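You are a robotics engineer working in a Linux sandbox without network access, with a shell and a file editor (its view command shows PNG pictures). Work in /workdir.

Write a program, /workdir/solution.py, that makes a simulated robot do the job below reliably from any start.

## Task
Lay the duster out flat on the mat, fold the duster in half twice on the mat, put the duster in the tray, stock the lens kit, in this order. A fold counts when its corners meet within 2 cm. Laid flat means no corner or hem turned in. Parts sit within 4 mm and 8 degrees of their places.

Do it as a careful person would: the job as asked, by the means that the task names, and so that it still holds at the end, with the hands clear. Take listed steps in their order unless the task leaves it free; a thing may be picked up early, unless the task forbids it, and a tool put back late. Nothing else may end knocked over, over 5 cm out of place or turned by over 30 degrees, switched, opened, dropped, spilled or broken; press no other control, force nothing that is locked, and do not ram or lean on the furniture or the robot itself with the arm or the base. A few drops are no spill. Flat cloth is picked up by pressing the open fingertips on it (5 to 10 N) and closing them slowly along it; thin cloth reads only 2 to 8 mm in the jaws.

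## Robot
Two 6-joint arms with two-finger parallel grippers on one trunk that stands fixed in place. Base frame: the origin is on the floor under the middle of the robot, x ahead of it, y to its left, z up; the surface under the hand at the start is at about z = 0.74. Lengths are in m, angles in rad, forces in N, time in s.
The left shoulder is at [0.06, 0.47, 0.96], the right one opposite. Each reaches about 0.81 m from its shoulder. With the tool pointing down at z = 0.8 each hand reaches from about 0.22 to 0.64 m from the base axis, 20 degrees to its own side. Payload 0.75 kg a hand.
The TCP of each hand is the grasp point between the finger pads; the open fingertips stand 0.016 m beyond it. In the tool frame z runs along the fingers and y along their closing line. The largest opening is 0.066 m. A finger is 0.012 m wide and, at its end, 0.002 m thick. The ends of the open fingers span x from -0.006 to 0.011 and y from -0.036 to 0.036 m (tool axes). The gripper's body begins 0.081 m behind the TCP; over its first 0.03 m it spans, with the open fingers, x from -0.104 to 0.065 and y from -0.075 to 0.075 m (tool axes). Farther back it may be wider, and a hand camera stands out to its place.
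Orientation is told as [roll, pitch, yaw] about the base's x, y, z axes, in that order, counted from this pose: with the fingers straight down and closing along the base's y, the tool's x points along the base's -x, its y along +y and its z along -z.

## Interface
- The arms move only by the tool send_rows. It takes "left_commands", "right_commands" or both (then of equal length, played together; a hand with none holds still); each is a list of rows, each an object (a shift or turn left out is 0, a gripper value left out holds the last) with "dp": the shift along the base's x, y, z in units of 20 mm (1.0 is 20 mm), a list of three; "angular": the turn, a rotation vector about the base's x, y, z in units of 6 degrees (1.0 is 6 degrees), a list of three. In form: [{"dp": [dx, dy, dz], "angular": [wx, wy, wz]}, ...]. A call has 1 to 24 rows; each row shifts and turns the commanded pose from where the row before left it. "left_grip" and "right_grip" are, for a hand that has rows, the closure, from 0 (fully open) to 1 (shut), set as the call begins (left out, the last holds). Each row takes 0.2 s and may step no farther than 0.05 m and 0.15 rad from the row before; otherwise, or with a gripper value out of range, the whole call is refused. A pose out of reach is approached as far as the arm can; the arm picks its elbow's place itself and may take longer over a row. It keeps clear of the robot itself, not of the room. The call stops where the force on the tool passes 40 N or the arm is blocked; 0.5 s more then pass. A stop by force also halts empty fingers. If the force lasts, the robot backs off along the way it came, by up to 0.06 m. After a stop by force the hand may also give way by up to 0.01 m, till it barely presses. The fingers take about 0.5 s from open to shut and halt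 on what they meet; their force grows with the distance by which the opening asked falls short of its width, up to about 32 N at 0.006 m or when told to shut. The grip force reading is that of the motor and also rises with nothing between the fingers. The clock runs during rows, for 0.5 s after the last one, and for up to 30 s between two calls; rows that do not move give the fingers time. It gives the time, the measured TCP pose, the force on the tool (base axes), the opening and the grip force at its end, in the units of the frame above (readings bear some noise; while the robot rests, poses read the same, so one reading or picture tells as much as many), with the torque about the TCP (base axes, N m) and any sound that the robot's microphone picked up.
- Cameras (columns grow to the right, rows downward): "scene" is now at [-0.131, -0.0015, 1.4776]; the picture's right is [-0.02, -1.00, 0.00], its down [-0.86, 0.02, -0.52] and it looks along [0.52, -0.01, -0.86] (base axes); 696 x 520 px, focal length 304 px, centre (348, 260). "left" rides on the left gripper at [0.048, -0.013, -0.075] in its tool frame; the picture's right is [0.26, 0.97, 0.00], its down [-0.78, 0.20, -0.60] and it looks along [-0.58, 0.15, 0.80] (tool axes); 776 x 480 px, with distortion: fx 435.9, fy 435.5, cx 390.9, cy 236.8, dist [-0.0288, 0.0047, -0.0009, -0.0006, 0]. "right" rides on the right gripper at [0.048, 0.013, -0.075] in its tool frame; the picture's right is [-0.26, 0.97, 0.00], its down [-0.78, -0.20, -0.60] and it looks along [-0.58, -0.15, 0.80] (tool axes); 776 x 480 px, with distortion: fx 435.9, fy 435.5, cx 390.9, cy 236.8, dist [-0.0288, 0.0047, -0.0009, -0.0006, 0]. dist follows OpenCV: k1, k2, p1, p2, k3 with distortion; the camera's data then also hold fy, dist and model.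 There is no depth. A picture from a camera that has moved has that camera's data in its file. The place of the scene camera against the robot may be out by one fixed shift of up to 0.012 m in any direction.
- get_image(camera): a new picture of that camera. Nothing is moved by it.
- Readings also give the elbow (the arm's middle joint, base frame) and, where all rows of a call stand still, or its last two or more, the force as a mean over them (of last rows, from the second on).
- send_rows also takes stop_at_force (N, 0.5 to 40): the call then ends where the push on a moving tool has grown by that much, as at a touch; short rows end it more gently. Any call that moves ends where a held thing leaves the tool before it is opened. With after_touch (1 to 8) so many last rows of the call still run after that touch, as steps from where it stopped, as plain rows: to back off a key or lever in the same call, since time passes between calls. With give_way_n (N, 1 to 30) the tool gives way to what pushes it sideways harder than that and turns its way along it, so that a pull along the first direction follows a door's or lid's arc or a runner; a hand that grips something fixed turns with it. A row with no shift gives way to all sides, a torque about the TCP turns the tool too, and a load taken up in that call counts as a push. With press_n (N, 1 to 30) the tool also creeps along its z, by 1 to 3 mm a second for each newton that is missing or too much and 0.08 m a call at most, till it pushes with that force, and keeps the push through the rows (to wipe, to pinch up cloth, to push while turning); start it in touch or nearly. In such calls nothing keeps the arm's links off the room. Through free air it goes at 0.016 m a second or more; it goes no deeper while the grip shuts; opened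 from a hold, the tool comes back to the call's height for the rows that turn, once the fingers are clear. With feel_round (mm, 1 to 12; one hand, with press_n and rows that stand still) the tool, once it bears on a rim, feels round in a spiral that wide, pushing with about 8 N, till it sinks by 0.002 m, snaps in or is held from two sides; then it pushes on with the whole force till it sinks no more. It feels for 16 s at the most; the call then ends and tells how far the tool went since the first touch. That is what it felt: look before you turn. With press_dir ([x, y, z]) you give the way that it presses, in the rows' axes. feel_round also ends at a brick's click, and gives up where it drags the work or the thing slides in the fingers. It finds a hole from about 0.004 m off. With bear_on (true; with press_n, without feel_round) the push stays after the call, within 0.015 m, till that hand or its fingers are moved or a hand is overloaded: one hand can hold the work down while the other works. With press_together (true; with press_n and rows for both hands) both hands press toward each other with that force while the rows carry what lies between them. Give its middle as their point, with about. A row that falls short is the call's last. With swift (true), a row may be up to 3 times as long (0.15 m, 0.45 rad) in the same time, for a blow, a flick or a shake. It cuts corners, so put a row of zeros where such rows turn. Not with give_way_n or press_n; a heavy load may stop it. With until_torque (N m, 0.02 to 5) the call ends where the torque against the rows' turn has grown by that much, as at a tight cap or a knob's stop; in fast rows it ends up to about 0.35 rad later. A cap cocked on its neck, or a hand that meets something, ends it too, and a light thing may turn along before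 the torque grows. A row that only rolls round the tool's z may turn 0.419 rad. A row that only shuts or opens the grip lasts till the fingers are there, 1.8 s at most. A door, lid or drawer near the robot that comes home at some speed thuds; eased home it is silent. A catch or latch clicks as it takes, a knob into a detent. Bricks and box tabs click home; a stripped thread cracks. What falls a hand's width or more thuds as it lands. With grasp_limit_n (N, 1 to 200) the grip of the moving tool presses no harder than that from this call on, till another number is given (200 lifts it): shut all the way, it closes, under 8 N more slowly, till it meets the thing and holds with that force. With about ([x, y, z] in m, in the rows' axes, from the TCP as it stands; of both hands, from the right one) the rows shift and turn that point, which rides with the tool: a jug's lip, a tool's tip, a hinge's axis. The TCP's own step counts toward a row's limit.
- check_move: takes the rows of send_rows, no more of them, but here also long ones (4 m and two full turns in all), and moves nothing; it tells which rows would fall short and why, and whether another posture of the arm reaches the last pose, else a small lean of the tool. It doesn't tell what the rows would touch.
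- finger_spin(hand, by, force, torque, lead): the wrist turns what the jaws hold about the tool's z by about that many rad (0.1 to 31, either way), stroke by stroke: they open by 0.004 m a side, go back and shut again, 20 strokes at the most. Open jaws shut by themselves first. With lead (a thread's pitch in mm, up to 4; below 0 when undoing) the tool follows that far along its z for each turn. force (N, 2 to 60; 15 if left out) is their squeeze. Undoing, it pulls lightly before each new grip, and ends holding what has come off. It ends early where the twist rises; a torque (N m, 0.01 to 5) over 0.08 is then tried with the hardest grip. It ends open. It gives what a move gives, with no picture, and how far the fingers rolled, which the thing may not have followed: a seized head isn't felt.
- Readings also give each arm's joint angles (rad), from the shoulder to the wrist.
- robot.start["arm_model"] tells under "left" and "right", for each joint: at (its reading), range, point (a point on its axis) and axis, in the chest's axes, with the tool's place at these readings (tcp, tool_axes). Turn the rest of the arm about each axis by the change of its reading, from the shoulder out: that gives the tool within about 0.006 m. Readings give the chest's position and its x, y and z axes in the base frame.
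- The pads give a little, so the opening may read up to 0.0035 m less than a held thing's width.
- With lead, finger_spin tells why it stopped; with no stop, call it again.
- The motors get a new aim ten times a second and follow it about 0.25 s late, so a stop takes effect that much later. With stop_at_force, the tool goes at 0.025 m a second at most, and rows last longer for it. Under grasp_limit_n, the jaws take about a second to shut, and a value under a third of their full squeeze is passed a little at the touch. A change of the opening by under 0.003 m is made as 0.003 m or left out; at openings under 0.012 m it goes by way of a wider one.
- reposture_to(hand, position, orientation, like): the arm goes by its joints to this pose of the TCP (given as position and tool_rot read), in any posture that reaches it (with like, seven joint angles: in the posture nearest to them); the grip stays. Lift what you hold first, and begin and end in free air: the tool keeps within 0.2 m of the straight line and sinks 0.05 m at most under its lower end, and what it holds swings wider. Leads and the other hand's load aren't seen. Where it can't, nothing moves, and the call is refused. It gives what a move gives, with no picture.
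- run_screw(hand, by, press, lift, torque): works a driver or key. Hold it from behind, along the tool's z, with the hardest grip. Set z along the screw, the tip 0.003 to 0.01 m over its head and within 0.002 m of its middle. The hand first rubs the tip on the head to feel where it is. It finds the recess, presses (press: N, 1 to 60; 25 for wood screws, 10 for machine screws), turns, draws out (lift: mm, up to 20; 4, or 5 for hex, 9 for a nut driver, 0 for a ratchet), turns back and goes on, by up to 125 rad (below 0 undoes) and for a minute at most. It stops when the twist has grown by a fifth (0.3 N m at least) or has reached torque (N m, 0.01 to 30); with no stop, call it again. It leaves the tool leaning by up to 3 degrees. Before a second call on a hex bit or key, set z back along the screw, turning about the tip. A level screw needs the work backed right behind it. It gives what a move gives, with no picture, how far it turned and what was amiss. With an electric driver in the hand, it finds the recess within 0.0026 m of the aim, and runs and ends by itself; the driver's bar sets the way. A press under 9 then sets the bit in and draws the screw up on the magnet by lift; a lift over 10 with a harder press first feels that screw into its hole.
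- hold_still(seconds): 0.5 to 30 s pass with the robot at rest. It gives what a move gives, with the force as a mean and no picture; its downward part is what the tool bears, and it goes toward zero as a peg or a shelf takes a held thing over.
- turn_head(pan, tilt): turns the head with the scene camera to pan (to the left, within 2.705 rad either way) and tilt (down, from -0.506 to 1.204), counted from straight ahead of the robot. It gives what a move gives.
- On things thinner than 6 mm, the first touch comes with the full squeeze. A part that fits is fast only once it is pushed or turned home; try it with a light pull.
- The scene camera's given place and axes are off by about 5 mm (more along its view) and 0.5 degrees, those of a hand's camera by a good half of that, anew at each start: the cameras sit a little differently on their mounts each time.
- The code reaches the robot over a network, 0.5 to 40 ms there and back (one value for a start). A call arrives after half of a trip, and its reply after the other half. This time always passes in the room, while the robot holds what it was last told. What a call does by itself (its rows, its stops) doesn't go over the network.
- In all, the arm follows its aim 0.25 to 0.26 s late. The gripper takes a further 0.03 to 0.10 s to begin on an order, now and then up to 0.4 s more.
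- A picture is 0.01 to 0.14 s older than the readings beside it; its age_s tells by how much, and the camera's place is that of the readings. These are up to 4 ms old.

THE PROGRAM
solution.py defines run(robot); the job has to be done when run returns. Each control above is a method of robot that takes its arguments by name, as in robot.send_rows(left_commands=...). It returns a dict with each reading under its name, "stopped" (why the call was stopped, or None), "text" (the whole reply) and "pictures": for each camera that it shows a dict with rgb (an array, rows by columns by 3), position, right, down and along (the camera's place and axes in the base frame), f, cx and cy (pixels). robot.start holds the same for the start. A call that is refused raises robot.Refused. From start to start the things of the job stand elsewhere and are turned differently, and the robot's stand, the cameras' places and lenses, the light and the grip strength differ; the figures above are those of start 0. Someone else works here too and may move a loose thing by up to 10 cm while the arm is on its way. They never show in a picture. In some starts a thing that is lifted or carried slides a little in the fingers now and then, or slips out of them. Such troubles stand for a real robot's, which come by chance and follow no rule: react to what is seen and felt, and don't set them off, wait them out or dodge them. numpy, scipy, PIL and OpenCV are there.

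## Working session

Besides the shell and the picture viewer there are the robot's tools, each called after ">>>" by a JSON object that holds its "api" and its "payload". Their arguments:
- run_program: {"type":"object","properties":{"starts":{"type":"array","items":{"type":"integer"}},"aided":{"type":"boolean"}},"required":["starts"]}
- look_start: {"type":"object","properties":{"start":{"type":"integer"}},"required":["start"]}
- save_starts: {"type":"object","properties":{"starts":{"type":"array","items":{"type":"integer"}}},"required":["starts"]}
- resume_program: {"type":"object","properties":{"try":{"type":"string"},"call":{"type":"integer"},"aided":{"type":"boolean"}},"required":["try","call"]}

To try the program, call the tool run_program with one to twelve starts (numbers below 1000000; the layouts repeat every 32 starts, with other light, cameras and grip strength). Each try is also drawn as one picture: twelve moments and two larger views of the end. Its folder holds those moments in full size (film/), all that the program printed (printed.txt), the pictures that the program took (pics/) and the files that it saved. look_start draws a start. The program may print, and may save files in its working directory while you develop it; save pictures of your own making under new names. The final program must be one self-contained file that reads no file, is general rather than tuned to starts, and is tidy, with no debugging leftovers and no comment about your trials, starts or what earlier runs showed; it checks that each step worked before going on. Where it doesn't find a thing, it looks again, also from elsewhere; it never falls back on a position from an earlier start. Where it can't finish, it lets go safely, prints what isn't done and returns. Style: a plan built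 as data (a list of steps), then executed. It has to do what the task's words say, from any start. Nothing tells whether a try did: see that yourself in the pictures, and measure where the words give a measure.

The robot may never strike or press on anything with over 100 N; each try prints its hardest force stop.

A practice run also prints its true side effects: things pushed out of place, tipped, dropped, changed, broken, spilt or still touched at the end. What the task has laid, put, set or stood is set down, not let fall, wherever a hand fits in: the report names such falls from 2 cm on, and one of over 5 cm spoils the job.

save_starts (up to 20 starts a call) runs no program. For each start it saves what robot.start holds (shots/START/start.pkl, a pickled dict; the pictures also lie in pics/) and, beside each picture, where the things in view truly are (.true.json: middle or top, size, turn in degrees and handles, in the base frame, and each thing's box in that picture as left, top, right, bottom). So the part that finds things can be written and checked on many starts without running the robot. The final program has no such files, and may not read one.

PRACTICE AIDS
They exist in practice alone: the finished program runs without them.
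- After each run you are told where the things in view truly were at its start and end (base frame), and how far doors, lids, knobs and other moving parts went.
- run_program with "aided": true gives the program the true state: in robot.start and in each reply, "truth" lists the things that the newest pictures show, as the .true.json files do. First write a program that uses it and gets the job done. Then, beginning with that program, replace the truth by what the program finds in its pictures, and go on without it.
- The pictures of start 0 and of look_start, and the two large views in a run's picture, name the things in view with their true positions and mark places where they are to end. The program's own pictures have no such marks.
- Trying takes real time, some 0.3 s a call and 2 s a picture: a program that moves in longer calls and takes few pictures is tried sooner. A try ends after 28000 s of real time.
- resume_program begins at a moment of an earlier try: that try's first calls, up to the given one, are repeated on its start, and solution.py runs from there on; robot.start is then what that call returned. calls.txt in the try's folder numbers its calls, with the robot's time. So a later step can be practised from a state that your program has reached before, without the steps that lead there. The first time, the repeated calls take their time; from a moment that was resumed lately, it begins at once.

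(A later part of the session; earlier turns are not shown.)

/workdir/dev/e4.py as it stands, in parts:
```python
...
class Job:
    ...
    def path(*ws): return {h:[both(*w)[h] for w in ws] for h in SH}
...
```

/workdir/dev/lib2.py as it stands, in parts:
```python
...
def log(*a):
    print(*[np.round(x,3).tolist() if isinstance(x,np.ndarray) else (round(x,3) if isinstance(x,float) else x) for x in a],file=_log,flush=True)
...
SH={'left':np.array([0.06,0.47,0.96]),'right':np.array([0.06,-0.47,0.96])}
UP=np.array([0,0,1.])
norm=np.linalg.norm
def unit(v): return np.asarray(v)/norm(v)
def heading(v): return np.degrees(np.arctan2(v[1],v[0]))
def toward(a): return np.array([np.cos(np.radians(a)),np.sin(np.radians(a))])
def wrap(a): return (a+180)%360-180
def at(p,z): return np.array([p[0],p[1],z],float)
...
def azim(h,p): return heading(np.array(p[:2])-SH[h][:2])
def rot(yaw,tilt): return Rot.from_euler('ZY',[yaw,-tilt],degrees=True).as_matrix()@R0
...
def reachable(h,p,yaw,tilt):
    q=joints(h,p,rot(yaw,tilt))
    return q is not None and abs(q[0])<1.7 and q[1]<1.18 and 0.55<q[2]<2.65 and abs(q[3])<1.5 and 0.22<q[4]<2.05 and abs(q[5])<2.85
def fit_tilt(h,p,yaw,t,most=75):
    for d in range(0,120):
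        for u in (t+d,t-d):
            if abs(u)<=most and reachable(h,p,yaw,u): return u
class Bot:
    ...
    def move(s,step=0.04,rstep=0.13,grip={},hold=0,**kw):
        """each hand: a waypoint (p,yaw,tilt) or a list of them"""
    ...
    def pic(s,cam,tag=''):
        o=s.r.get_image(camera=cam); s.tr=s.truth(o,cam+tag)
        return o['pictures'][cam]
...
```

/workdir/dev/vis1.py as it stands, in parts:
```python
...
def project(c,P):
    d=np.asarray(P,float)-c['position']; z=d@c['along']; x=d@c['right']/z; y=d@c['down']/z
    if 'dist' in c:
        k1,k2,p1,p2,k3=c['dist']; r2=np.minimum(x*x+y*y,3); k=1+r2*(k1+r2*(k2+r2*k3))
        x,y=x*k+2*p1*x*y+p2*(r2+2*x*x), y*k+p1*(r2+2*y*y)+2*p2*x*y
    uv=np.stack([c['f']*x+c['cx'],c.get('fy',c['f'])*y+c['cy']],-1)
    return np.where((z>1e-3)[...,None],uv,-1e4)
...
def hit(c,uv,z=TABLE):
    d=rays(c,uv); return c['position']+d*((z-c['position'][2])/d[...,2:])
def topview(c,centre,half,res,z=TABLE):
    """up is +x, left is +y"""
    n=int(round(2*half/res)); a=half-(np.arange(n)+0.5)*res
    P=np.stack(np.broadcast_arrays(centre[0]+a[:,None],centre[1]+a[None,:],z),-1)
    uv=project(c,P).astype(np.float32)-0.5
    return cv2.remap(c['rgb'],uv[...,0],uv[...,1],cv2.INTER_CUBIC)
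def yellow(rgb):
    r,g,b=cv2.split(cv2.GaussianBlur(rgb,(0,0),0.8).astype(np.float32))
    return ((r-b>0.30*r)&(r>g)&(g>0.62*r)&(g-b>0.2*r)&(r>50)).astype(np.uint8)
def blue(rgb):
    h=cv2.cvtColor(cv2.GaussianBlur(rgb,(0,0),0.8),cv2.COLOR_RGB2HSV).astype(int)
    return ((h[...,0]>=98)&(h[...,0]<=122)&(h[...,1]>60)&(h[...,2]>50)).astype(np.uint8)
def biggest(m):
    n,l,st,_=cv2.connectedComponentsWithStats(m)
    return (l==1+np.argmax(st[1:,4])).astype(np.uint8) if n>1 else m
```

```bash
cd /workdir; cat > dev/grid.py <<'EOF'
import sys,glob,os
from PIL import Image, ImageDraw
# usage: grid.py run width patterns... : one row per start
run=sys.argv[1]; w=int(sys.argv[2]); pats=sys.argv[3:]
ds=sorted(glob.glob('/workdir/runs/'+run+('*' if 'start' not in run else '')))
rows=[[f for p in pats for f in sorted(glob.glob(d+'/'+p))] for d in ds]
def load(f):
    im=Image.open(f).convert('RGB')
    if im.size==(776,480): im=im.rotate(180)
    return im.resize((w,int(im.size[1]*w/im.size[0])),Image.LANCZOS)
ims=[[load(f) for f in r] for r in rows]
h=max(i.size[1] for r in ims for i in r)
W=Image.new('RGB',(w*max(len(r) for r in rows),h*len(rows)))
for y,r in enumerate(ims):
    for x,im in enumerate(r): W.paste(im,(x*w,y*h))
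    ImageDraw.Draw(W).text((3,y*h+h-14),os.path.basename(ds[y]),fill=(255,255,0))
W.save('/workdir/pics/a.png'); print(W.size)
EOF
python3 dev/grid.py 009 330 'v*.png'; cut -c1-170 runs/009_start1/log.txt
```

```text
(1320, 1980)
move left t 2.4 p [0.253, 0.418, 1.058] [-10.0, 10.0] err [3.0, -3.0, 8.0] rerr [-1.0, -0.1, -0.1] F [1.5, -1.0, 2.0] w 0.066 0.1
move right t 2.4 p [0.252, -0.33, 1.054] [30.0, 10.0] err [2.0, 0.0, 4.0] rerr [0.5, 0.2, -0.5] F [0.8, 0.4, 1.1] w 0.066 0.2
   duster scenestart [[0.369, 0.222, 0.741], [0.459, 0.182, 0.742], [0.532, 0.06, 0.741], [0.54, 0.192, 0.742]] 0.2 0.802 rt 3
move left t 7.7 p [0.531, 0.078, 0.777] [-98.0, 19.0] err [-2.0, 4.0, 2.0] rerr [0.2, 1.9, 0.0] F [0.7, -0.8, 0.4] w 0.04 0.0
move left t 8.4 p [0.531, 0.078, 0.771] [-98.0, 19.0] err [-4.0, 8.0, -4.0] rerr [0.3, 2.5, -0.3] F [-5.8, 3.1, 1.5] w 0.04 0.0
move left t 10.0 p [0.535, 0.075, 0.757] [-98.0, 20.0] err [1.0, 5.0, 16.0] rerr [-0.3, 1.9, 0.1] F [-10.6, 10.8, 17.6] w 0.038 0.1
move left t 11.3 p [0.537, 0.073, 0.757] [-98.0, 20.0] err [3.0, 2.0, 16.0] rerr [-0.9, 1.4, 0.4] F [-1.7, 2.3, 13.3] w 0.003 32.8
move left t 15.0 p [0.316, 0.036, 1.197] [-60.0, 30.0] err [3.0, -3.0, -3.0] rerr [0.5, 1.3, -0.8] F [-1.6, 2.8, -2.8] w 0.002 33.6
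   duster scenehang [[0.263, 0.1, 0.85], [0.339, 0.056, 0.897], [0.326, 0.026, 1.164], [0.367, 0.033, 1.034]] 0.09 1.198 rt 30
move left t 20.3 p [0.559, 0.293, 0.8] [-19.0, 10.0] err [-8.0, -0.0, 0.0] rerr [-0.9, 1.0, -1.0] F [-3.6, 0.6, 0.3] w 0.002 32.8
move left t 21.4 p [0.56, 0.294, 0.8] [-19.0, 10.0] err [-8.0, 1.0, 0.0] rerr [-0.8, 1.2, -0.7] F [-5.0, 1.8, 1.6] w 0.066 0.1
move left t 24.6 p [0.253, 0.419, 1.06] [-10.0, 10.0] err [3.0, -1.0, 10.0] rerr [-1.3, -0.3, -0.5] F [1.3, -0.7, 2.1] w 0.066 0.1
   duster scenedrag1 [[0.269, 0.105, 0.741], [0.383, 0.118, 0.741], [0.569, 0.317, 0.741], [0.49, 0.248, 0.741]] 0.35 0.789 rt 64
move left t 28.1 p [0.285, 0.113, 0.784] [19.0, 0.0] err [1.0, 2.0, 9.0] rerr [-0.5, -0.8, -0.0] F [0.9, -0.3, 0.4] w 0.04 0.1
move left t 28.9 p [0.284, 0.113, 0.782] [19.0, 0.0] err [1.0, 4.0, 6.0] rerr [-0.3, -0.8, 0.1] F [0.2, 0.5, 1.0] w 0.04 0.2
move left t 30.4 p [0.284, 0.111, 0.757] [19.0, 0.0] err [2.0, 2.0, 16.0] rerr [-0.6, -0.9, 0.0] F [-2.1, 5.6, 16.9] w 0.039 0.0
move left t 31.7 p [0.286, 0.106, 0.757] [19.0, 0.0] err [4.0, -3.0, 16.0] rerr [-1.9, -1.7, 0.1] F [0.7, -0.4, 13.0] w 0.002 32.9
move left t 35.6 p [0.312, 0.04, 1.199] [-60.0, 30.0] err [-2.0, 1.0, -1.0] rerr [0.0, 1.1, -0.4] F [-1.7, 3.0, -3.2] w 0.002 33.4
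   duster scenehang [[0.307, 0.054, 1.187], [0.31, 0.034, 0.91], [0.405, 0.055, 0.797], [0.331, -0.032, 0.927]] 0.13 1.2 rt 79
move left t 41.7 p [0.586, 0.322, 0.799] [-15.0, 10.0] err [-9.0, -0.0, -1.0] rerr [-1.0, 1.2, -1.0] F [-4.1, 1.4, 0.5] w 0.002 32.9
   duster scenedrag2 [[0.573, 0.327, 0.793], [0.403, 0.147, 0.748], [0.413, 0.076, 0.745], [0.471, 0.103, 0.748]] 0.3 0.803 rt 98
move right t 45.9 p [0.468, 0.054, 0.774] [83.0, 36.0] err [-2.0, -1.0, -1.0] rerr [0.1, 1.0, 0.4] F [0.6, -0.6, 0.8] w 0.04 0.0
move right t 46.6 p [0.467, 0.054, 0.77] [83.0, 36.0] err [-5.0, -3.0, -5.0] rerr [-0.0, 1.3, 0.6] F [-3.4, -4.4, 0.9] w 0.04 0.0
move right t 48.1 p [0.471, 0.06, 0.759] [83.0, 36.0] err [-0.0, 3.0, 18.0] rerr [1.6, 1.0, 0.5] F [-7.0, -11.1, 18.5] w 0.041 2.8
move right t 49.8 p [0.466, 0.066, 0.76] [83.0, 36.0] err [-6.0, 9.0, 19.0] rerr [2.2, 0.8, 0.9] F [-7.9, -6.1, 16.0] w 0.002 33.0
span 0.286
move left t 51.1 p [0.589, 0.322, 0.903] [-15.0, 10.0] err [-7.0, -0.0, -17.0] rerr [-0.7, 2.7, -0.9] F [-0.4, -0.9, -1.5] w 0.002 32.6
move right t 51.1 p [0.467, 0.055, 0.878] [83.0, 36.0] err [-4.0, -2.0, -24.0] rerr [-1.1, 2.5, 0.9] F [1.0, 1.0, -1.1] w 0.002 32.8
move left t 54.2 p [0.332, 0.305, 1.118] [-32.0, 15.0] err [2.0, 3.0, -2.0] rerr [-0.4, 1.6, 0.1] F [0.4, 0.6, -1.5] w 0.002 32.9
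move right t 54.2 p [0.334, 0.02, 1.106] [61.0, 21.0] err [4.0, 4.0, -14.0] rerr [-0.8, 1.2, 0.1] F [3.1, 5.8, 2.4] w 0.002 33.4
   duster scenehang2 [[0.318, 0.313, 1.11], [0.288, 0.058, 0.979], [0.27, -0.024, 0.969], [0.355, 0.226, 0.838]] 0.2 1.12 rt 137
move left t 58.7 p [0.546, 0.303, 0.82] [-19.0, 15.0] err [-7.0, 1.0, 0.0] rerr [-0.9, 1.2, -1.0] F [-2.5, 2.5, 0.6] w 0.001 33.5
move right t 58.7 p [0.548, 0.013, 0.814] [45.0, 29.0] err [-5.0, -3.0, -6.0] rerr [-0.2, 1.0, 0.7] F [-3.8, -4.5, 0.5] w 0.002 33.0
move left t 60.9 p [0.547, 0.304, 0.821] [-19.0, 15.0] err [-6.0, 1.0, 1.0] rerr [-0.9, 1.0, -0.7] F [-1.4, 1.3, -0.3] w 0.066 0.0
move right t 60.9 p [0.546, 0.011, 0.812] [45.0, 29.0] err [-7.0, -5.0, -8.0] rerr [-0.7, 1.4, 0.8] F [-2.4, -2.2, 0.9] w 0.066 0.0
move left t 64.4 p [0.253, 0.418, 1.058] [-10.0, 10.0] err [3.0, -2.0, 8.0] rerr [-1.3, -0.3, -0.5] F [1.8, -0.8, 0.6] w 0.066 0.2
move right t 64.4 p [0.253, -0.327, 1.054] [30.0, 10.0] err [3.0, 3.0, 4.0] rerr [0.7, -0.1, 0.2] F [1.1, 0.8, 1.4] w 0.066 0.0
   duster sceneaway [[0.551, 0.333, 0.766], [0.447, 0.058, 0.743], [0.424, -0.025, 0.741], [0.329, 0.225, 0.741]] 0.66 0.771 rt 160
```

View /workdir/pics/a.png

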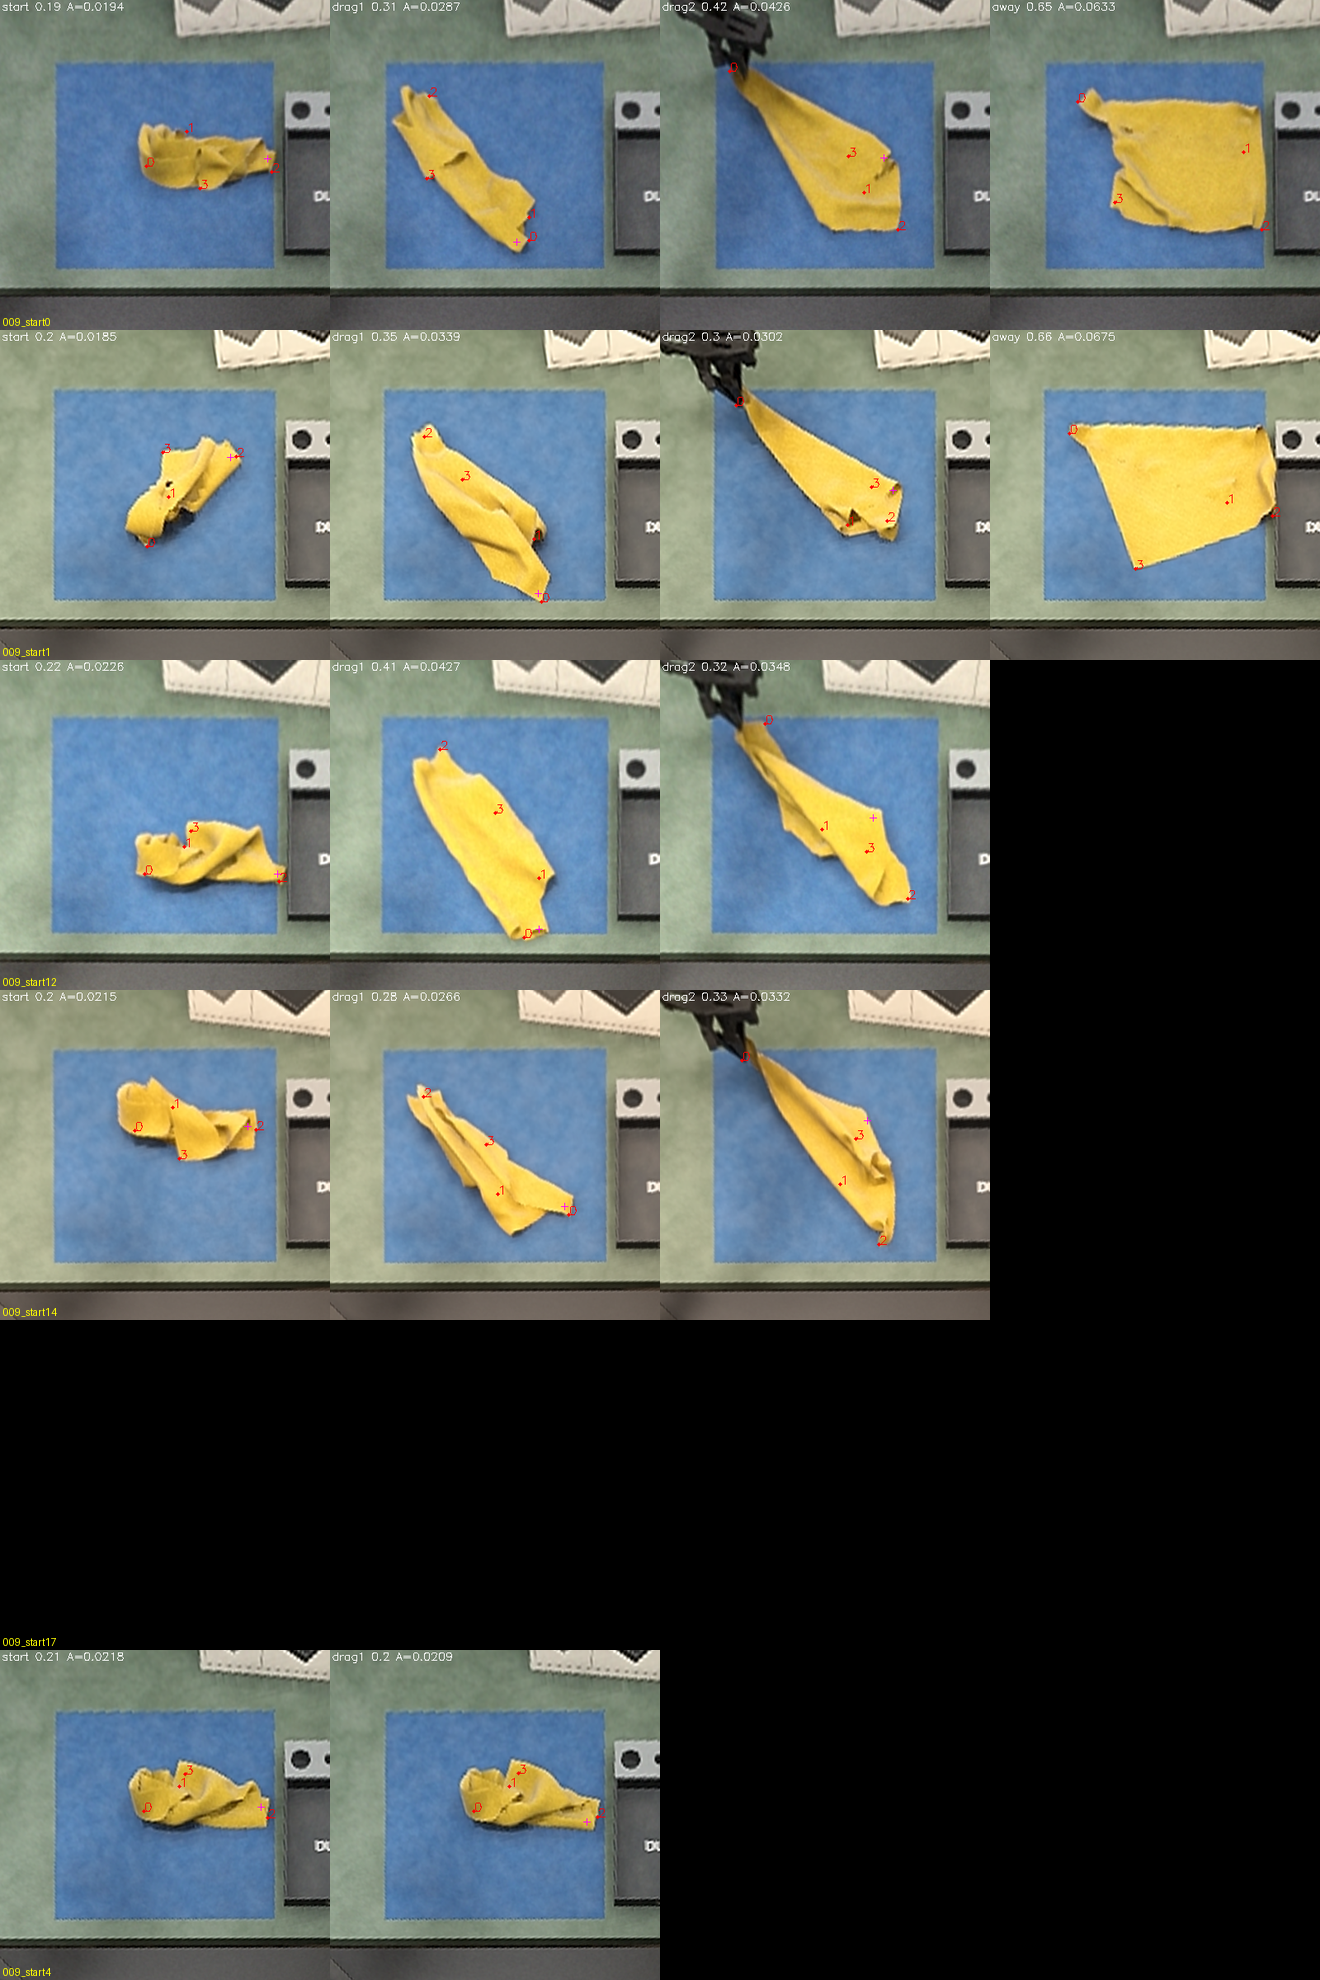

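```bash
cd /workdir && cat > dev/job1.py <<'EOF'
PARK={'left':([0.25,0.42,1.05],-10,10),'right':([0.25,-0.33,1.05],30,10)}
SIDE=0.29
def outline(m,centre,half,res):
    k=max(cv2.findContours(m,0,1)[0],key=len)[:,0,::-1]
    return centre+half-(k+0.5)*res
def vertices(K):
    ds=np.array([toward(a) for a in range(0,360,5)]); idx=np.argmax(K@ds.T,0); P=K[idx]
    n=np.array([(norm(P-p,axis=1)<0.012).sum() for p in P],float); V=[]
    while n.max()>=6:
        i=np.argmax(n); g=norm(P-P[i],axis=1)<0.012; d=unit(ds[g].sum(0))
        j=np.argmax(K@d); V.append((j,K[j],d,g.sum()*5)); n[norm(P-P[i],axis=1)<0.025]=0
    return V
class Job:
    def __init__(s,robot):
        s.b=b=Bot(robot); s.n=0; s.off=np.zeros(3); s.offs=[]
        b.move(**PARK,grip={'left':0,'right':0})
        b.last=robot.turn_head(pan=0.22,tilt=0.9)
        c=b.pic('scene'); s.c=c
        (cx,cy),_,_=cv2.minAreaRect(cv2.findNonZero(biggest(blue(topview(c,[0.5,0.2],0.45,0.002)))))
        s.mat0=np.array([0.5,0.2])+0.45-(np.array([cy,cx])+0.5)*0.002; log('mat',s.mat0)
    @property
    def mat(s): return s.mat0+s.off[:2]
    def look(s,tag):
        if s.offs: s.off[:2]=np.median(s.offs,0)
        c=s.b.pic('scene',tag); c0=dict(c); c['position']=c['position']+s.off
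        s.v=v=topview(c,s.mat,0.3,0.0015); s.m=m=biggest(cv2.morphologyEx(yellow(v),cv2.MORPH_OPEN,np.ones((3,3))))
        s.n+=1; s.tag=tag; s.K=outline(m,s.mat,0.3,0.0015)
        pickle.dump(dict(c=c,mat=s.mat,tr=s.b.tr,K=s.K),open(f'd{s.n:02d}.pkl','wb'))
        for i,p in enumerate(s.b.tr['own_corners'] if s.b.tr else []):
            q=s.px(hit(c,project(c,np.array(p)))); cv2.circle(v,q,2,(255,0,0),-1); cv2.putText(v,str(i),q,0,0.6,(255,0,0))
        cv2.putText(v,f"{tag} {s.b.tr['lies_open'] if s.b.tr else ''} A={m.sum()*0.0015**2:.4f}",(2,16),0,0.6,(255,255,255)); s.mark()
        return s.K
    def px(s,p): return tuple(int(x) for x in ((s.mat+0.3-p[:2])/0.0015)[::-1])
    def mark(s,*P):
        for p in P: cv2.drawMarker(s.v,s.px(p),(255,0,255),0,10,2)
        cv2.imwrite(f'v{s.n:02d}.png',s.v[...,::-1])
    def wrist(s,h,p,line):
        opts=[]
        for y in (line,line+180):
            for d in range(-60,61,10):
                yy=azim(h,p)+wrap(y+d-azim(h,p))
                if abs(yy-azim(h,p))>110: continue
                for t in range(0,47,3):
                    if all(reachable(h,at(p+0.012*unit(p-SH[h][:2]),z),yy,t) for z in (0.745,0.80)):
                        opts.append((abs(d)+0.3*abs(t)+0.1*abs(yy-azim(h,p)),yy,t)); break
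        return min(opts) if opts else None
    def refine(s,h,p,d):
        c=s.b.pic(h); v=topview(c,p,0.06,0.0005); m=cv2.morphologyEx(yellow(v),cv2.MORPH_OPEN,np.ones((5,5)))
        P=p+0.06-(np.argwhere(m)+0.5)*0.0005; P=P[norm(P-p,axis=1)<0.04]
        q=P[np.argmax(P@d)] if len(P) else p
        cv2.drawMarker(v,tuple(int(x) for x in ((p+0.06-q)/0.0005)[::-1]),(255,0,255),0,10,2)
        cv2.imwrite(f'h{s.n:02d}{h}0.png',v[...,::-1]); log('refine',h,p,q-p)
        s.offs.append(s.off[:2]+q-p)
        return q,P
    def pinch(s,G,opening=0.04,inset=0.016):
        """G: hand -> (vertex, outward direction, direction of the ridge)"""
        b=s.b; W={h:s.wrist(h,p,a)[1:] for h,(p,d,a) in G.items()}
        def tcp(h,p,z): return at(p,z)-0.016*rot(*W[h])[:,2]
        b.move(**{h:[(at(b.cp[h],max(b.cp[h][2],0.87)),),(at(p,0.87),*W[h]),(tcp(h,p-0.01*d,0.785),*W[h])] for h,(p,d,a) in G.items()},grip={h:0 for h in G})
        goal={}
        for h,(p,d,a) in G.items():
            q,P=s.refine(h,p,d); near=P[norm(P-q,axis=1)<0.03]
            goal[h]=q+inset*(unit(near.mean(0)-q) if len(near) else -d)
        b.move(**{h:(tcp(h,goal[h],0.755),) for h in G},grip={h:1-opening/0.066 for h in G},step=0.015)
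        b.move(**{h:(b.cp[h]+0.7*at(tcp(h,goal[h],0)-b.p(h),0)-0.021*UP,) for h in G},step=0.007)
        for h in G: log('at',h,(b.p(h)-tcp(h,goal[h],0.741))*1000); cv2.imwrite(f'h{s.n:02d}{h}1.png',b.pic(h)['rgb'][...,::-1])
        b.move(**{h:None for h in G},hold=2,grip={h:1 for h in G})
        b.move(**{h:(b.cp[h]+0.06*UP,) for h in G},step=0.02)
        for h in G: cv2.imwrite(f'h{s.n:02d}{h}2.png',b.pic(h)['rgb'][...,::-1])
    def pair(s,first):
        K=s.K; V=vertices(K); best=[]
        for i,p,dp,ap in V:
            for j,q,dq,aq in V:
                w=norm(p-q)
                if w<0.16: continue
                line=heading(p-q); L=s.wrist('left',p,line); R=s.wrist('right',q,line)
                if not L or not R or not -30<line<150: continue
                if first: sc=w
                else:
                    a,b=sorted((i,j)); n=toward(line+90)
                    dev=min(np.abs((S-p)@n).max() for S in (K[a:b+1],np.r_[K[b:],K[:a+1]]))
                    sc=-abs(w-SIDE+0.01)-1.5*dev-0.5*(p[0]+q[0])+0.0005*(min(ap,90)+min(aq,90))
                best.append((sc,{'left':(p,dp,line),'right':(q,dq,line)}))
        return max(best,key=lambda t:t[0])[1]
    def both(s,x,z,w,yr,yaw=70):
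        return dict(left=(np.array([x,yr+w,z]),-yaw,10),right=(np.array([x,yr,z]),yaw,10))
    def path(s,*ws,**kw):
        P=[s.both(*w) for w in ws]
        s.b.move(**{h:[p[h] for p in P] for h in SH},**kw)
    def stretch(s,x,z,yr):
        b=s.b; w=norm(b.p('left')-b.p('right'))
        b.move(**{h:(b.cp[h]+0.05*UP,) for h in SH})
        s.path((x,z,max(w-0.05,0.18),yr),(x,z,max(w-0.015,0.19),yr))
        d=(0.42-w)/2
        b.move(left=(b.cp['left']+[0,d,0],),right=(b.cp['right']-[0,d,0],),step=0.005,stop_at_force=6)
        w2=norm(b.p('left')-b.p('right')); log('span',w,w2,norm(b.cp['left']-b.cp['right']))
        cv2.imwrite(f's{s.n:02d}.png',b.pic('scene','hang')['rgb'][60:360,200:560,::-1])
        return w2-0.004
    def lay_away(s):
        b=s.b; yr=max(s.mat[1]-0.16,-0.02); x0=s.mat[0]-0.21
        w=s.stretch(x0+0.04,1.10,yr)
        x1=next(x for x in np.arange(x0+0.30,0.3,-0.01) if fit_tilt('right',[x,yr,0.85],60,10) is not None)
        s.path((x0-0.02,1.08,w,yr),(x0+0.12,0.96,w,yr),(x1,0.85,w,yr,60),step=0.025)
        b.move(left=None,right=None,grip={'left':0,'right':0})
        b.move(**{h:[(b.cp[h]+0.1*UP,),PARK[h]] for h in SH})
EOF
cat > dev/e5.py <<'EOF'
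def run(robot):
    j=Job(robot); b=j.b
    for k in range(4):
        j.look(f'it{k}'); G=j.pair(k==0); j.mark(*[g[0] for g in G.values()])
        j.pinch(G); j.lay_away()
    j.look('end')
def run(robot,run=run):
    try: run(robot)
    except Exception:
        import traceback; log(traceback.format_exc()); print('EXC')
EOF
cat dev/lib2.py dev/vis1.py dev/job1.py dev/e5.py > solution.py
```

```text
(no output)
```

>>> {"api": "run_program", "payload": {"starts": [1,4,14,2,0,12], "aided": true}}

```text
start 1: the program ran to its end; ended at 4 s after 4 calls; force stops 0; side effects: none; picture: runs/010_start1/film.png
truly, at the start (base frame, m): duster middle [0.448, 0.166, 0.763], its own corners [[0.369, 0.222, 0.741], [0.459, 0.182, 0.742], [0.532, 0.06, 0.741], [0.54, 0.192, 0.742]], 20% lying open; mat top [0.463, 0.189, 0.741], turned -90.0 degrees; tray top [0.403, -0.136, 0.744], turned -90.0 degrees; lens spray bottle middle [0.439, -0.324, 0.788], turned 95.0 degrees; lens brush middle [0.584, -0.278, 0.79], turned -62.0 degrees; air blower middle [0.647, -0.208, 0.79], turned 89.0 degrees; swab tube middle [0.651, -0.292, 0.78], turned 47.0 degrees; tray middle [0.435, -0.136, 0.752], turned -90.0 degrees
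truly, at the end (base frame, m): duster middle [0.448, 0.166, 0.763], its own corners [[0.369, 0.222, 0.741], [0.459, 0.182, 0.742], [0.532, 0.06, 0.741], [0.54, 0.192, 0.742]], 20% lying open; mat top [0.463, 0.189, 0.741], turned -90.0 degrees; tray top [0.403, -0.136, 0.744], turned -90.0 degrees; lens spray bottle middle [0.439, -0.324, 0.788], turned 95.0 degrees; lens brush middle [0.584, -0.278, 0.79], turned -62.0 degrees; air blower middle [0.647, -0.208, 0.79], turned 89.0 degrees; swab tube middle [0.651, -0.292, 0.78], turned 47.0 degrees; thumb nut middle [0.348, 0.534, 0.747], turned -90.0 degrees; thumb nut middle [0.423, 0.534, 0.747], turned -90.0 degrees; thumb nut middle [0.383, 0.599, 0.747], turned -90.0 degrees; screw terminal middle [0.323, 0.684, 0.756], turned -90.0 degrees; tray middle [0.435, -0.136, 0.752], turned -90.0 degrees; screw terminal middle [0.323, 0.716, 0.756], turned -90.0 degrees; supply module middle [0.473, 0.644, 0.761], turned -95.0 degrees; clamp bar middle [0.538, 0.539, 0.744], turned 0.0 degrees
EXC

start 4: the program ran to its end; ended at 54 s after 42 calls; force stops 0; side effects: none; picture: runs/010_start4/film.png
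truly, at the start (base frame, m): duster middle [0.477, 0.146, 0.76], its own corners [[0.47, 0.228, 0.741], [0.515, 0.163, 0.741], [0.456, 0.003, 0.743], [0.536, 0.152, 0.742]], 21% lying open; mat top [0.463, 0.189, 0.741], turned -90.0 degrees; tray top [0.403, -0.136, 0.744], turned -90.0 degrees; lens spray bottle middle [0.651, -0.227, 0.788], turned -163.0 degrees; lens brush middle [0.651, -0.314, 0.79], turned -60.0 degrees; air blower middle [0.402, -0.309, 0.79], turned -78.0 degrees; swab tube middle [0.541, -0.339, 0.78], turned -107.0 degrees; tray middle [0.435, -0.136, 0.752], turned -90.0 degrees
truly, at the end (base frame, m): duster middle [0.464, 0.368, 0.752], its own corners [[0.525, 0.391, 0.746], [0.429, 0.407, 0.759], [0.275, 0.332, 0.741], [0.503, 0.349, 0.743]], 37% lying open; mat top [0.463, 0.189, 0.741], turned -90.0 degrees; tray top [0.41, -0.145, 0.744], turned -86.0 degrees; lens spray bottle middle [0.651, -0.227, 0.788], turned -163.0 degrees; lens brush middle [0.651, -0.314, 0.79], turned -60.0 degrees; air blower middle [0.402, -0.309, 0.79], turned -78.0 degrees; swab tube middle [0.541, -0.339, 0.78], turned -107.0 degrees; thumb nut middle [0.348, 0.534, 0.747], turned -90.0 degrees; thumb nut middle [0.423, 0.534, 0.747], turned -90.0 degrees; thumb nut middle [0.383, 0.599, 0.747], turned -90.0 degrees; screw terminal middle [0.323, 0.684, 0.756], turned -90.0 degrees; tray middle [0.442, -0.143, 0.752], turned -86.0 degrees; screw terminal middle [0.323, 0.716, 0.756], turned -90.0 degrees; supply module middle [0.473, 0.644, 0.761], turned -95.0 degrees; clamp bar middle [0.538, 0.539, 0.744], turned 0.0 degrees
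EXC

start 14: the program ran to its end; ended at 104 s after 80 calls; force stops 2, the hardest at 40 N; side effects: none; picture: runs/010_start14/film.png
truly, at the start (base frame, m): duster middle [0.509, 0.165, 0.761], its own corners [[0.508, 0.244, 0.741], [0.549, 0.175, 0.741], [0.508, 0.023, 0.741], [0.456, 0.162, 0.742]], 20% lying open; mat top [0.463, 0.189, 0.741], turned -90.0 degrees; tray top [0.403, -0.136, 0.744], turned -90.0 degrees; lens spray bottle middle [0.441, -0.347, 0.788], turned 104.0 degrees; lens brush middle [0.614, -0.277, 0.79], turned -124.0 degrees; air blower middle [0.531, -0.345, 0.79], turned -158.0 degrees; swab tube middle [0.404, -0.297, 0.78], turned -96.0 degrees; tray middle [0.435, -0.136, 0.752], turned -90.0 degrees
truly, at the end (base frame, m): duster middle [0.411, 0.456, 0.753], its own corners [[0.241, 0.532, 0.741], [0.285, 0.427, 0.741], [0.527, 0.409, 0.744], [0.461, 0.406, 0.741]], 32% lying open; mat top [0.463, 0.189, 0.741], turned -90.0 degrees; tray top [0.403, -0.136, 0.744], turned -90.0 degrees; lens spray bottle middle [0.441, -0.347, 0.788], turned 104.0 degrees; lens brush middle [0.614, -0.277, 0.79], turned -124.0 degrees; air blower middle [0.531, -0.345, 0.79], turned -158.0 degrees; swab tube middle [0.404, -0.297, 0.78], turned -96.0 degrees; thumb nut middle [0.423, 0.534, 0.747], turned -90.0 degrees; thumb nut middle [0.383, 0.599, 0.747], turned -90.0 degrees; screw terminal middle [0.323, 0.684, 0.756], turned -90.0 degrees; screw terminal middle [0.323, 0.716, 0.756], turned -90.0 degrees; supply module middle [0.473, 0.644, 0.761], turned -95.0 degrees; tray middle [0.435, -0.136, 0.752], turned -90.0 degrees; clamp bar middle [0.538, 0.539, 0.744], turned 0.0 degrees

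start 2: the program ran to its end; ended at 56 s after 42 calls; force stops 1, the hardest at 40 N; side effects: none; picture: runs/010_start2/film.png
truly, at the start (base frame, m): duster middle [0.551, 0.108, 0.761], its own corners [[0.515, 0.182, 0.741], [0.577, 0.123, 0.75], [0.607, -0.019, 0.741], [0.642, 0.106, 0.741]], 22% lying open; mat top [0.513, 0.089, 0.741], turned -90.0 degrees; tray top [0.453, -0.236, 0.744], turned -90.0 degrees; lens spray bottle middle [0.444, -0.391, 0.788], turned 132.0 degrees; lens brush middle [0.662, -0.441, 0.79], turned -110.0 degrees; air blower middle [0.713, -0.398, 0.79], turned -99.0 degrees; swab tube middle [0.37, -0.423, 0.78], turned 1.0 degrees; tray middle [0.485, -0.236, 0.752], turned -90.0 degrees
truly, at the end (base frame, m): duster middle [0.477, -0.009, 0.755], its own corners [[0.385, 0.001, 0.741], [0.336, -0.032, 0.762], [0.643, -0.03, 0.748], [0.479, -0.055, 0.743]], 29% lying open; mat top [0.513, 0.089, 0.741], turned -90.0 degrees; tray top [0.453, -0.236, 0.744], turned -90.0 degrees; lens spray bottle middle [0.444, -0.391, 0.788], turned 132.0 degrees; lens brush middle [0.662, -0.441, 0.79], turned -110.0 degrees; air blower middle [0.713, -0.398, 0.79], turned -99.0 degrees; swab tube middle [0.37, -0.423, 0.78], turned 1.0 degrees; thumb nut middle [0.398, 0.434, 0.747], turned -90.0 degrees; screw terminal middle [0.373, 0.584, 0.756], turned -90.0 degrees; thumb nut middle [0.433, 0.499, 0.747], turned -90.0 degrees; thumb nut middle [0.473, 0.434, 0.747], turned -90.0 degrees; screw terminal middle [0.373, 0.616, 0.756], turned -90.0 degrees; tray middle [0.485, -0.236, 0.752], turned -90.0 degrees; supply module middle [0.523, 0.544, 0.761], turned -95.0 degrees
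EXC

start 0: the program ran to its end; ended at 96 s after 80 calls; force stops 0; side effects: none; picture: runs/010_start0/film.png
truly, at the start (base frame, m): duster middle [0.465, 0.035, 0.756], its own corners [[0.46, 0.122, 0.741], [0.512, 0.048, 0.754], [0.449, -0.105, 0.743], [0.418, 0.025, 0.745]], 19% lying open; mat top [0.463, 0.089, 0.741], turned -90.0 degrees; tray top [0.403, -0.236, 0.744], turned -90.0 degrees; lens spray bottle middle [0.498, -0.416, 0.788], turned -163.0 degrees; lens brush middle [0.546, -0.381, 0.79], turned -57.0 degrees; air blower middle [0.737, -0.421, 0.79], turned 53.0 degrees; swab tube middle [0.309, -0.417, 0.78], turned 154.0 degrees; tray middle [0.435, -0.236, 0.752], turned -90.0 degrees
truly, at the end (base frame, m): duster middle [0.42, 0.059, 0.746], its own corners [[0.271, 0.205, 0.741], [0.283, -0.039, 0.75], [0.556, -0.053, 0.742], [0.532, 0.188, 0.753]], 74% lying open; mat top [0.463, 0.089, 0.741], turned -90.0 degrees; tray top [0.403, -0.236, 0.744], turned -90.0 degrees; lens spray bottle middle [0.498, -0.416, 0.788], turned -163.0 degrees; lens brush middle [0.546, -0.381, 0.79], turned -57.0 degrees; air blower middle [0.737, -0.421, 0.79], turned 53.0 degrees; swab tube middle [0.309, -0.417, 0.78], turned 154.0 degrees; thumb nut middle [0.348, 0.434, 0.747], turned -90.0 degrees; thumb nut middle [0.383, 0.499, 0.747], turned -90.0 degrees; screw terminal middle [0.323, 0.584, 0.756], turned -90.0 degrees; thumb nut middle [0.423, 0.434, 0.747], turned -90.0 degrees; screw terminal middle [0.323, 0.616, 0.756], turned -90.0 degrees; tray middle [0.435, -0.236, 0.752], turned -90.0 degrees; supply module middle [0.473, 0.544, 0.761], turned -95.0 degrees; clamp bar middle [0.538, 0.439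, 0.744], turned 0.0 degrees

start 12: the program ran to its end; ended at 32 s after 27 calls; force stops 0; side effects: lens cloth is still touched; picture: runs/010_start12/film.png
truly, at the start (base frame, m): duster middle [0.391, 0.083, 0.762], its own corners [[0.373, 0.175, 0.741], [0.422, 0.103, 0.742], [0.36, -0.069, 0.741], [0.452, 0.092, 0.741]], 22% lying open; mat top [0.463, 0.139, 0.741], turned -90.0 degrees; tray top [0.403, -0.186, 0.744], turned -90.0 degrees; lens spray bottle middle [0.618, -0.238, 0.788], turned -127.0 degrees; lens brush middle [0.716, -0.339, 0.79], turned -85.0 degrees; air blower middle [0.48, -0.356, 0.79], turned 139.0 degrees; swab tube middle [0.376, -0.4, 0.78], turned -12.0 degrees; tray middle [0.435, -0.186, 0.752], turned -90.0 degrees
truly, at the end (base frame, m): duster middle [0.44, 0.193, 0.753], its own corners [[0.545, 0.212, 0.741], [0.396, 0.215, 0.741], [0.331, 0.211, 0.741], [0.331, 0.19, 0.755]], 27% lying open; mat top [0.463, 0.139, 0.741], turned -90.0 degrees; tray top [0.386, -0.18, 0.744], turned -88.0 degrees; lens spray bottle middle [0.618, -0.238, 0.788], turned -127.0 degrees; lens brush middle [0.716, -0.339, 0.79], turned -85.0 degrees; air blower middle [0.48, -0.356, 0.79], turned 139.0 degrees; swab tube middle [0.376, -0.4, 0.78], turned -12.0 degrees; clamp bar middle [0.538, 0.489, 0.744], turned 0.0 degrees; lens wipe carton middle [0.883, 0.249, 0.757], turned -87.0 degrees; leaflet middle [0.772, -0.079, 0.873], turned -96.0 degrees; thumb nut middle [0.423, 0.484, 0.747], turned -90.0 degrees; thumb nut middle [0.348, 0.484, 0.747], turned -90.0 degrees; tray middle [0.418, -0.179, 0.752], turned -88.0 degrees; ferrule carton middle [0.888, 0.409, 0.777], turned -95.0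 degrees; backup battery middle [0.573, 0.594, 0.761], turned -86.0 degrees; thumb nut middle [0.383, 0.549, 0.747], turned -90.0 degrees
EXC
```

```bash
cd /workdir; python3 dev/grid.py 010 300 'v*.png'; for d in runs/010*; do echo $d; grep -E "span|Error|short|passed" $d/log.txt | cut -c1-200; done
```

```text
(1500, 1800)
runs/010_start0
span 0.229 0.218 0.217
span 0.241 0.229 0.228
span 0.25 0.216 0.215
span 0.242 0.241 0.24
runs/010_start1
ValueError: max() iterable argument is empty
runs/010_start12
span 0.247 0.234 0.234
    if t is None: raise RuntimeError(f'unreachable {h} {b}')
RuntimeError: unreachable right [ 0.35171597  0.14854011  0.74589032 30.19810085 42.        ]
runs/010_start14
     stopped in row 4 (right hand): the force on the tool passed its limit at 40 N (the reading
span 0.236 0.221 0.22
span 0.27 0.252 0.251
     stopped in row 1 (left hand): the force on the tool passed its limit at 40 N (the readings
span 0.301 0.294 0.293
span 0.29 0.397 0.405
runs/010_start2
span 0.209 0.2 0.2
     stopped in row 1 (right hand): the force on the tool passed its limit at 40 N (the reading
span 0.253 0.247 0.247
ValueError: max() iterable argument is empty
runs/010_start4
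span 0.216 0.204 0.204
span 0.268 0.393 0.405
ValueError: max() iterable argument is empty
```

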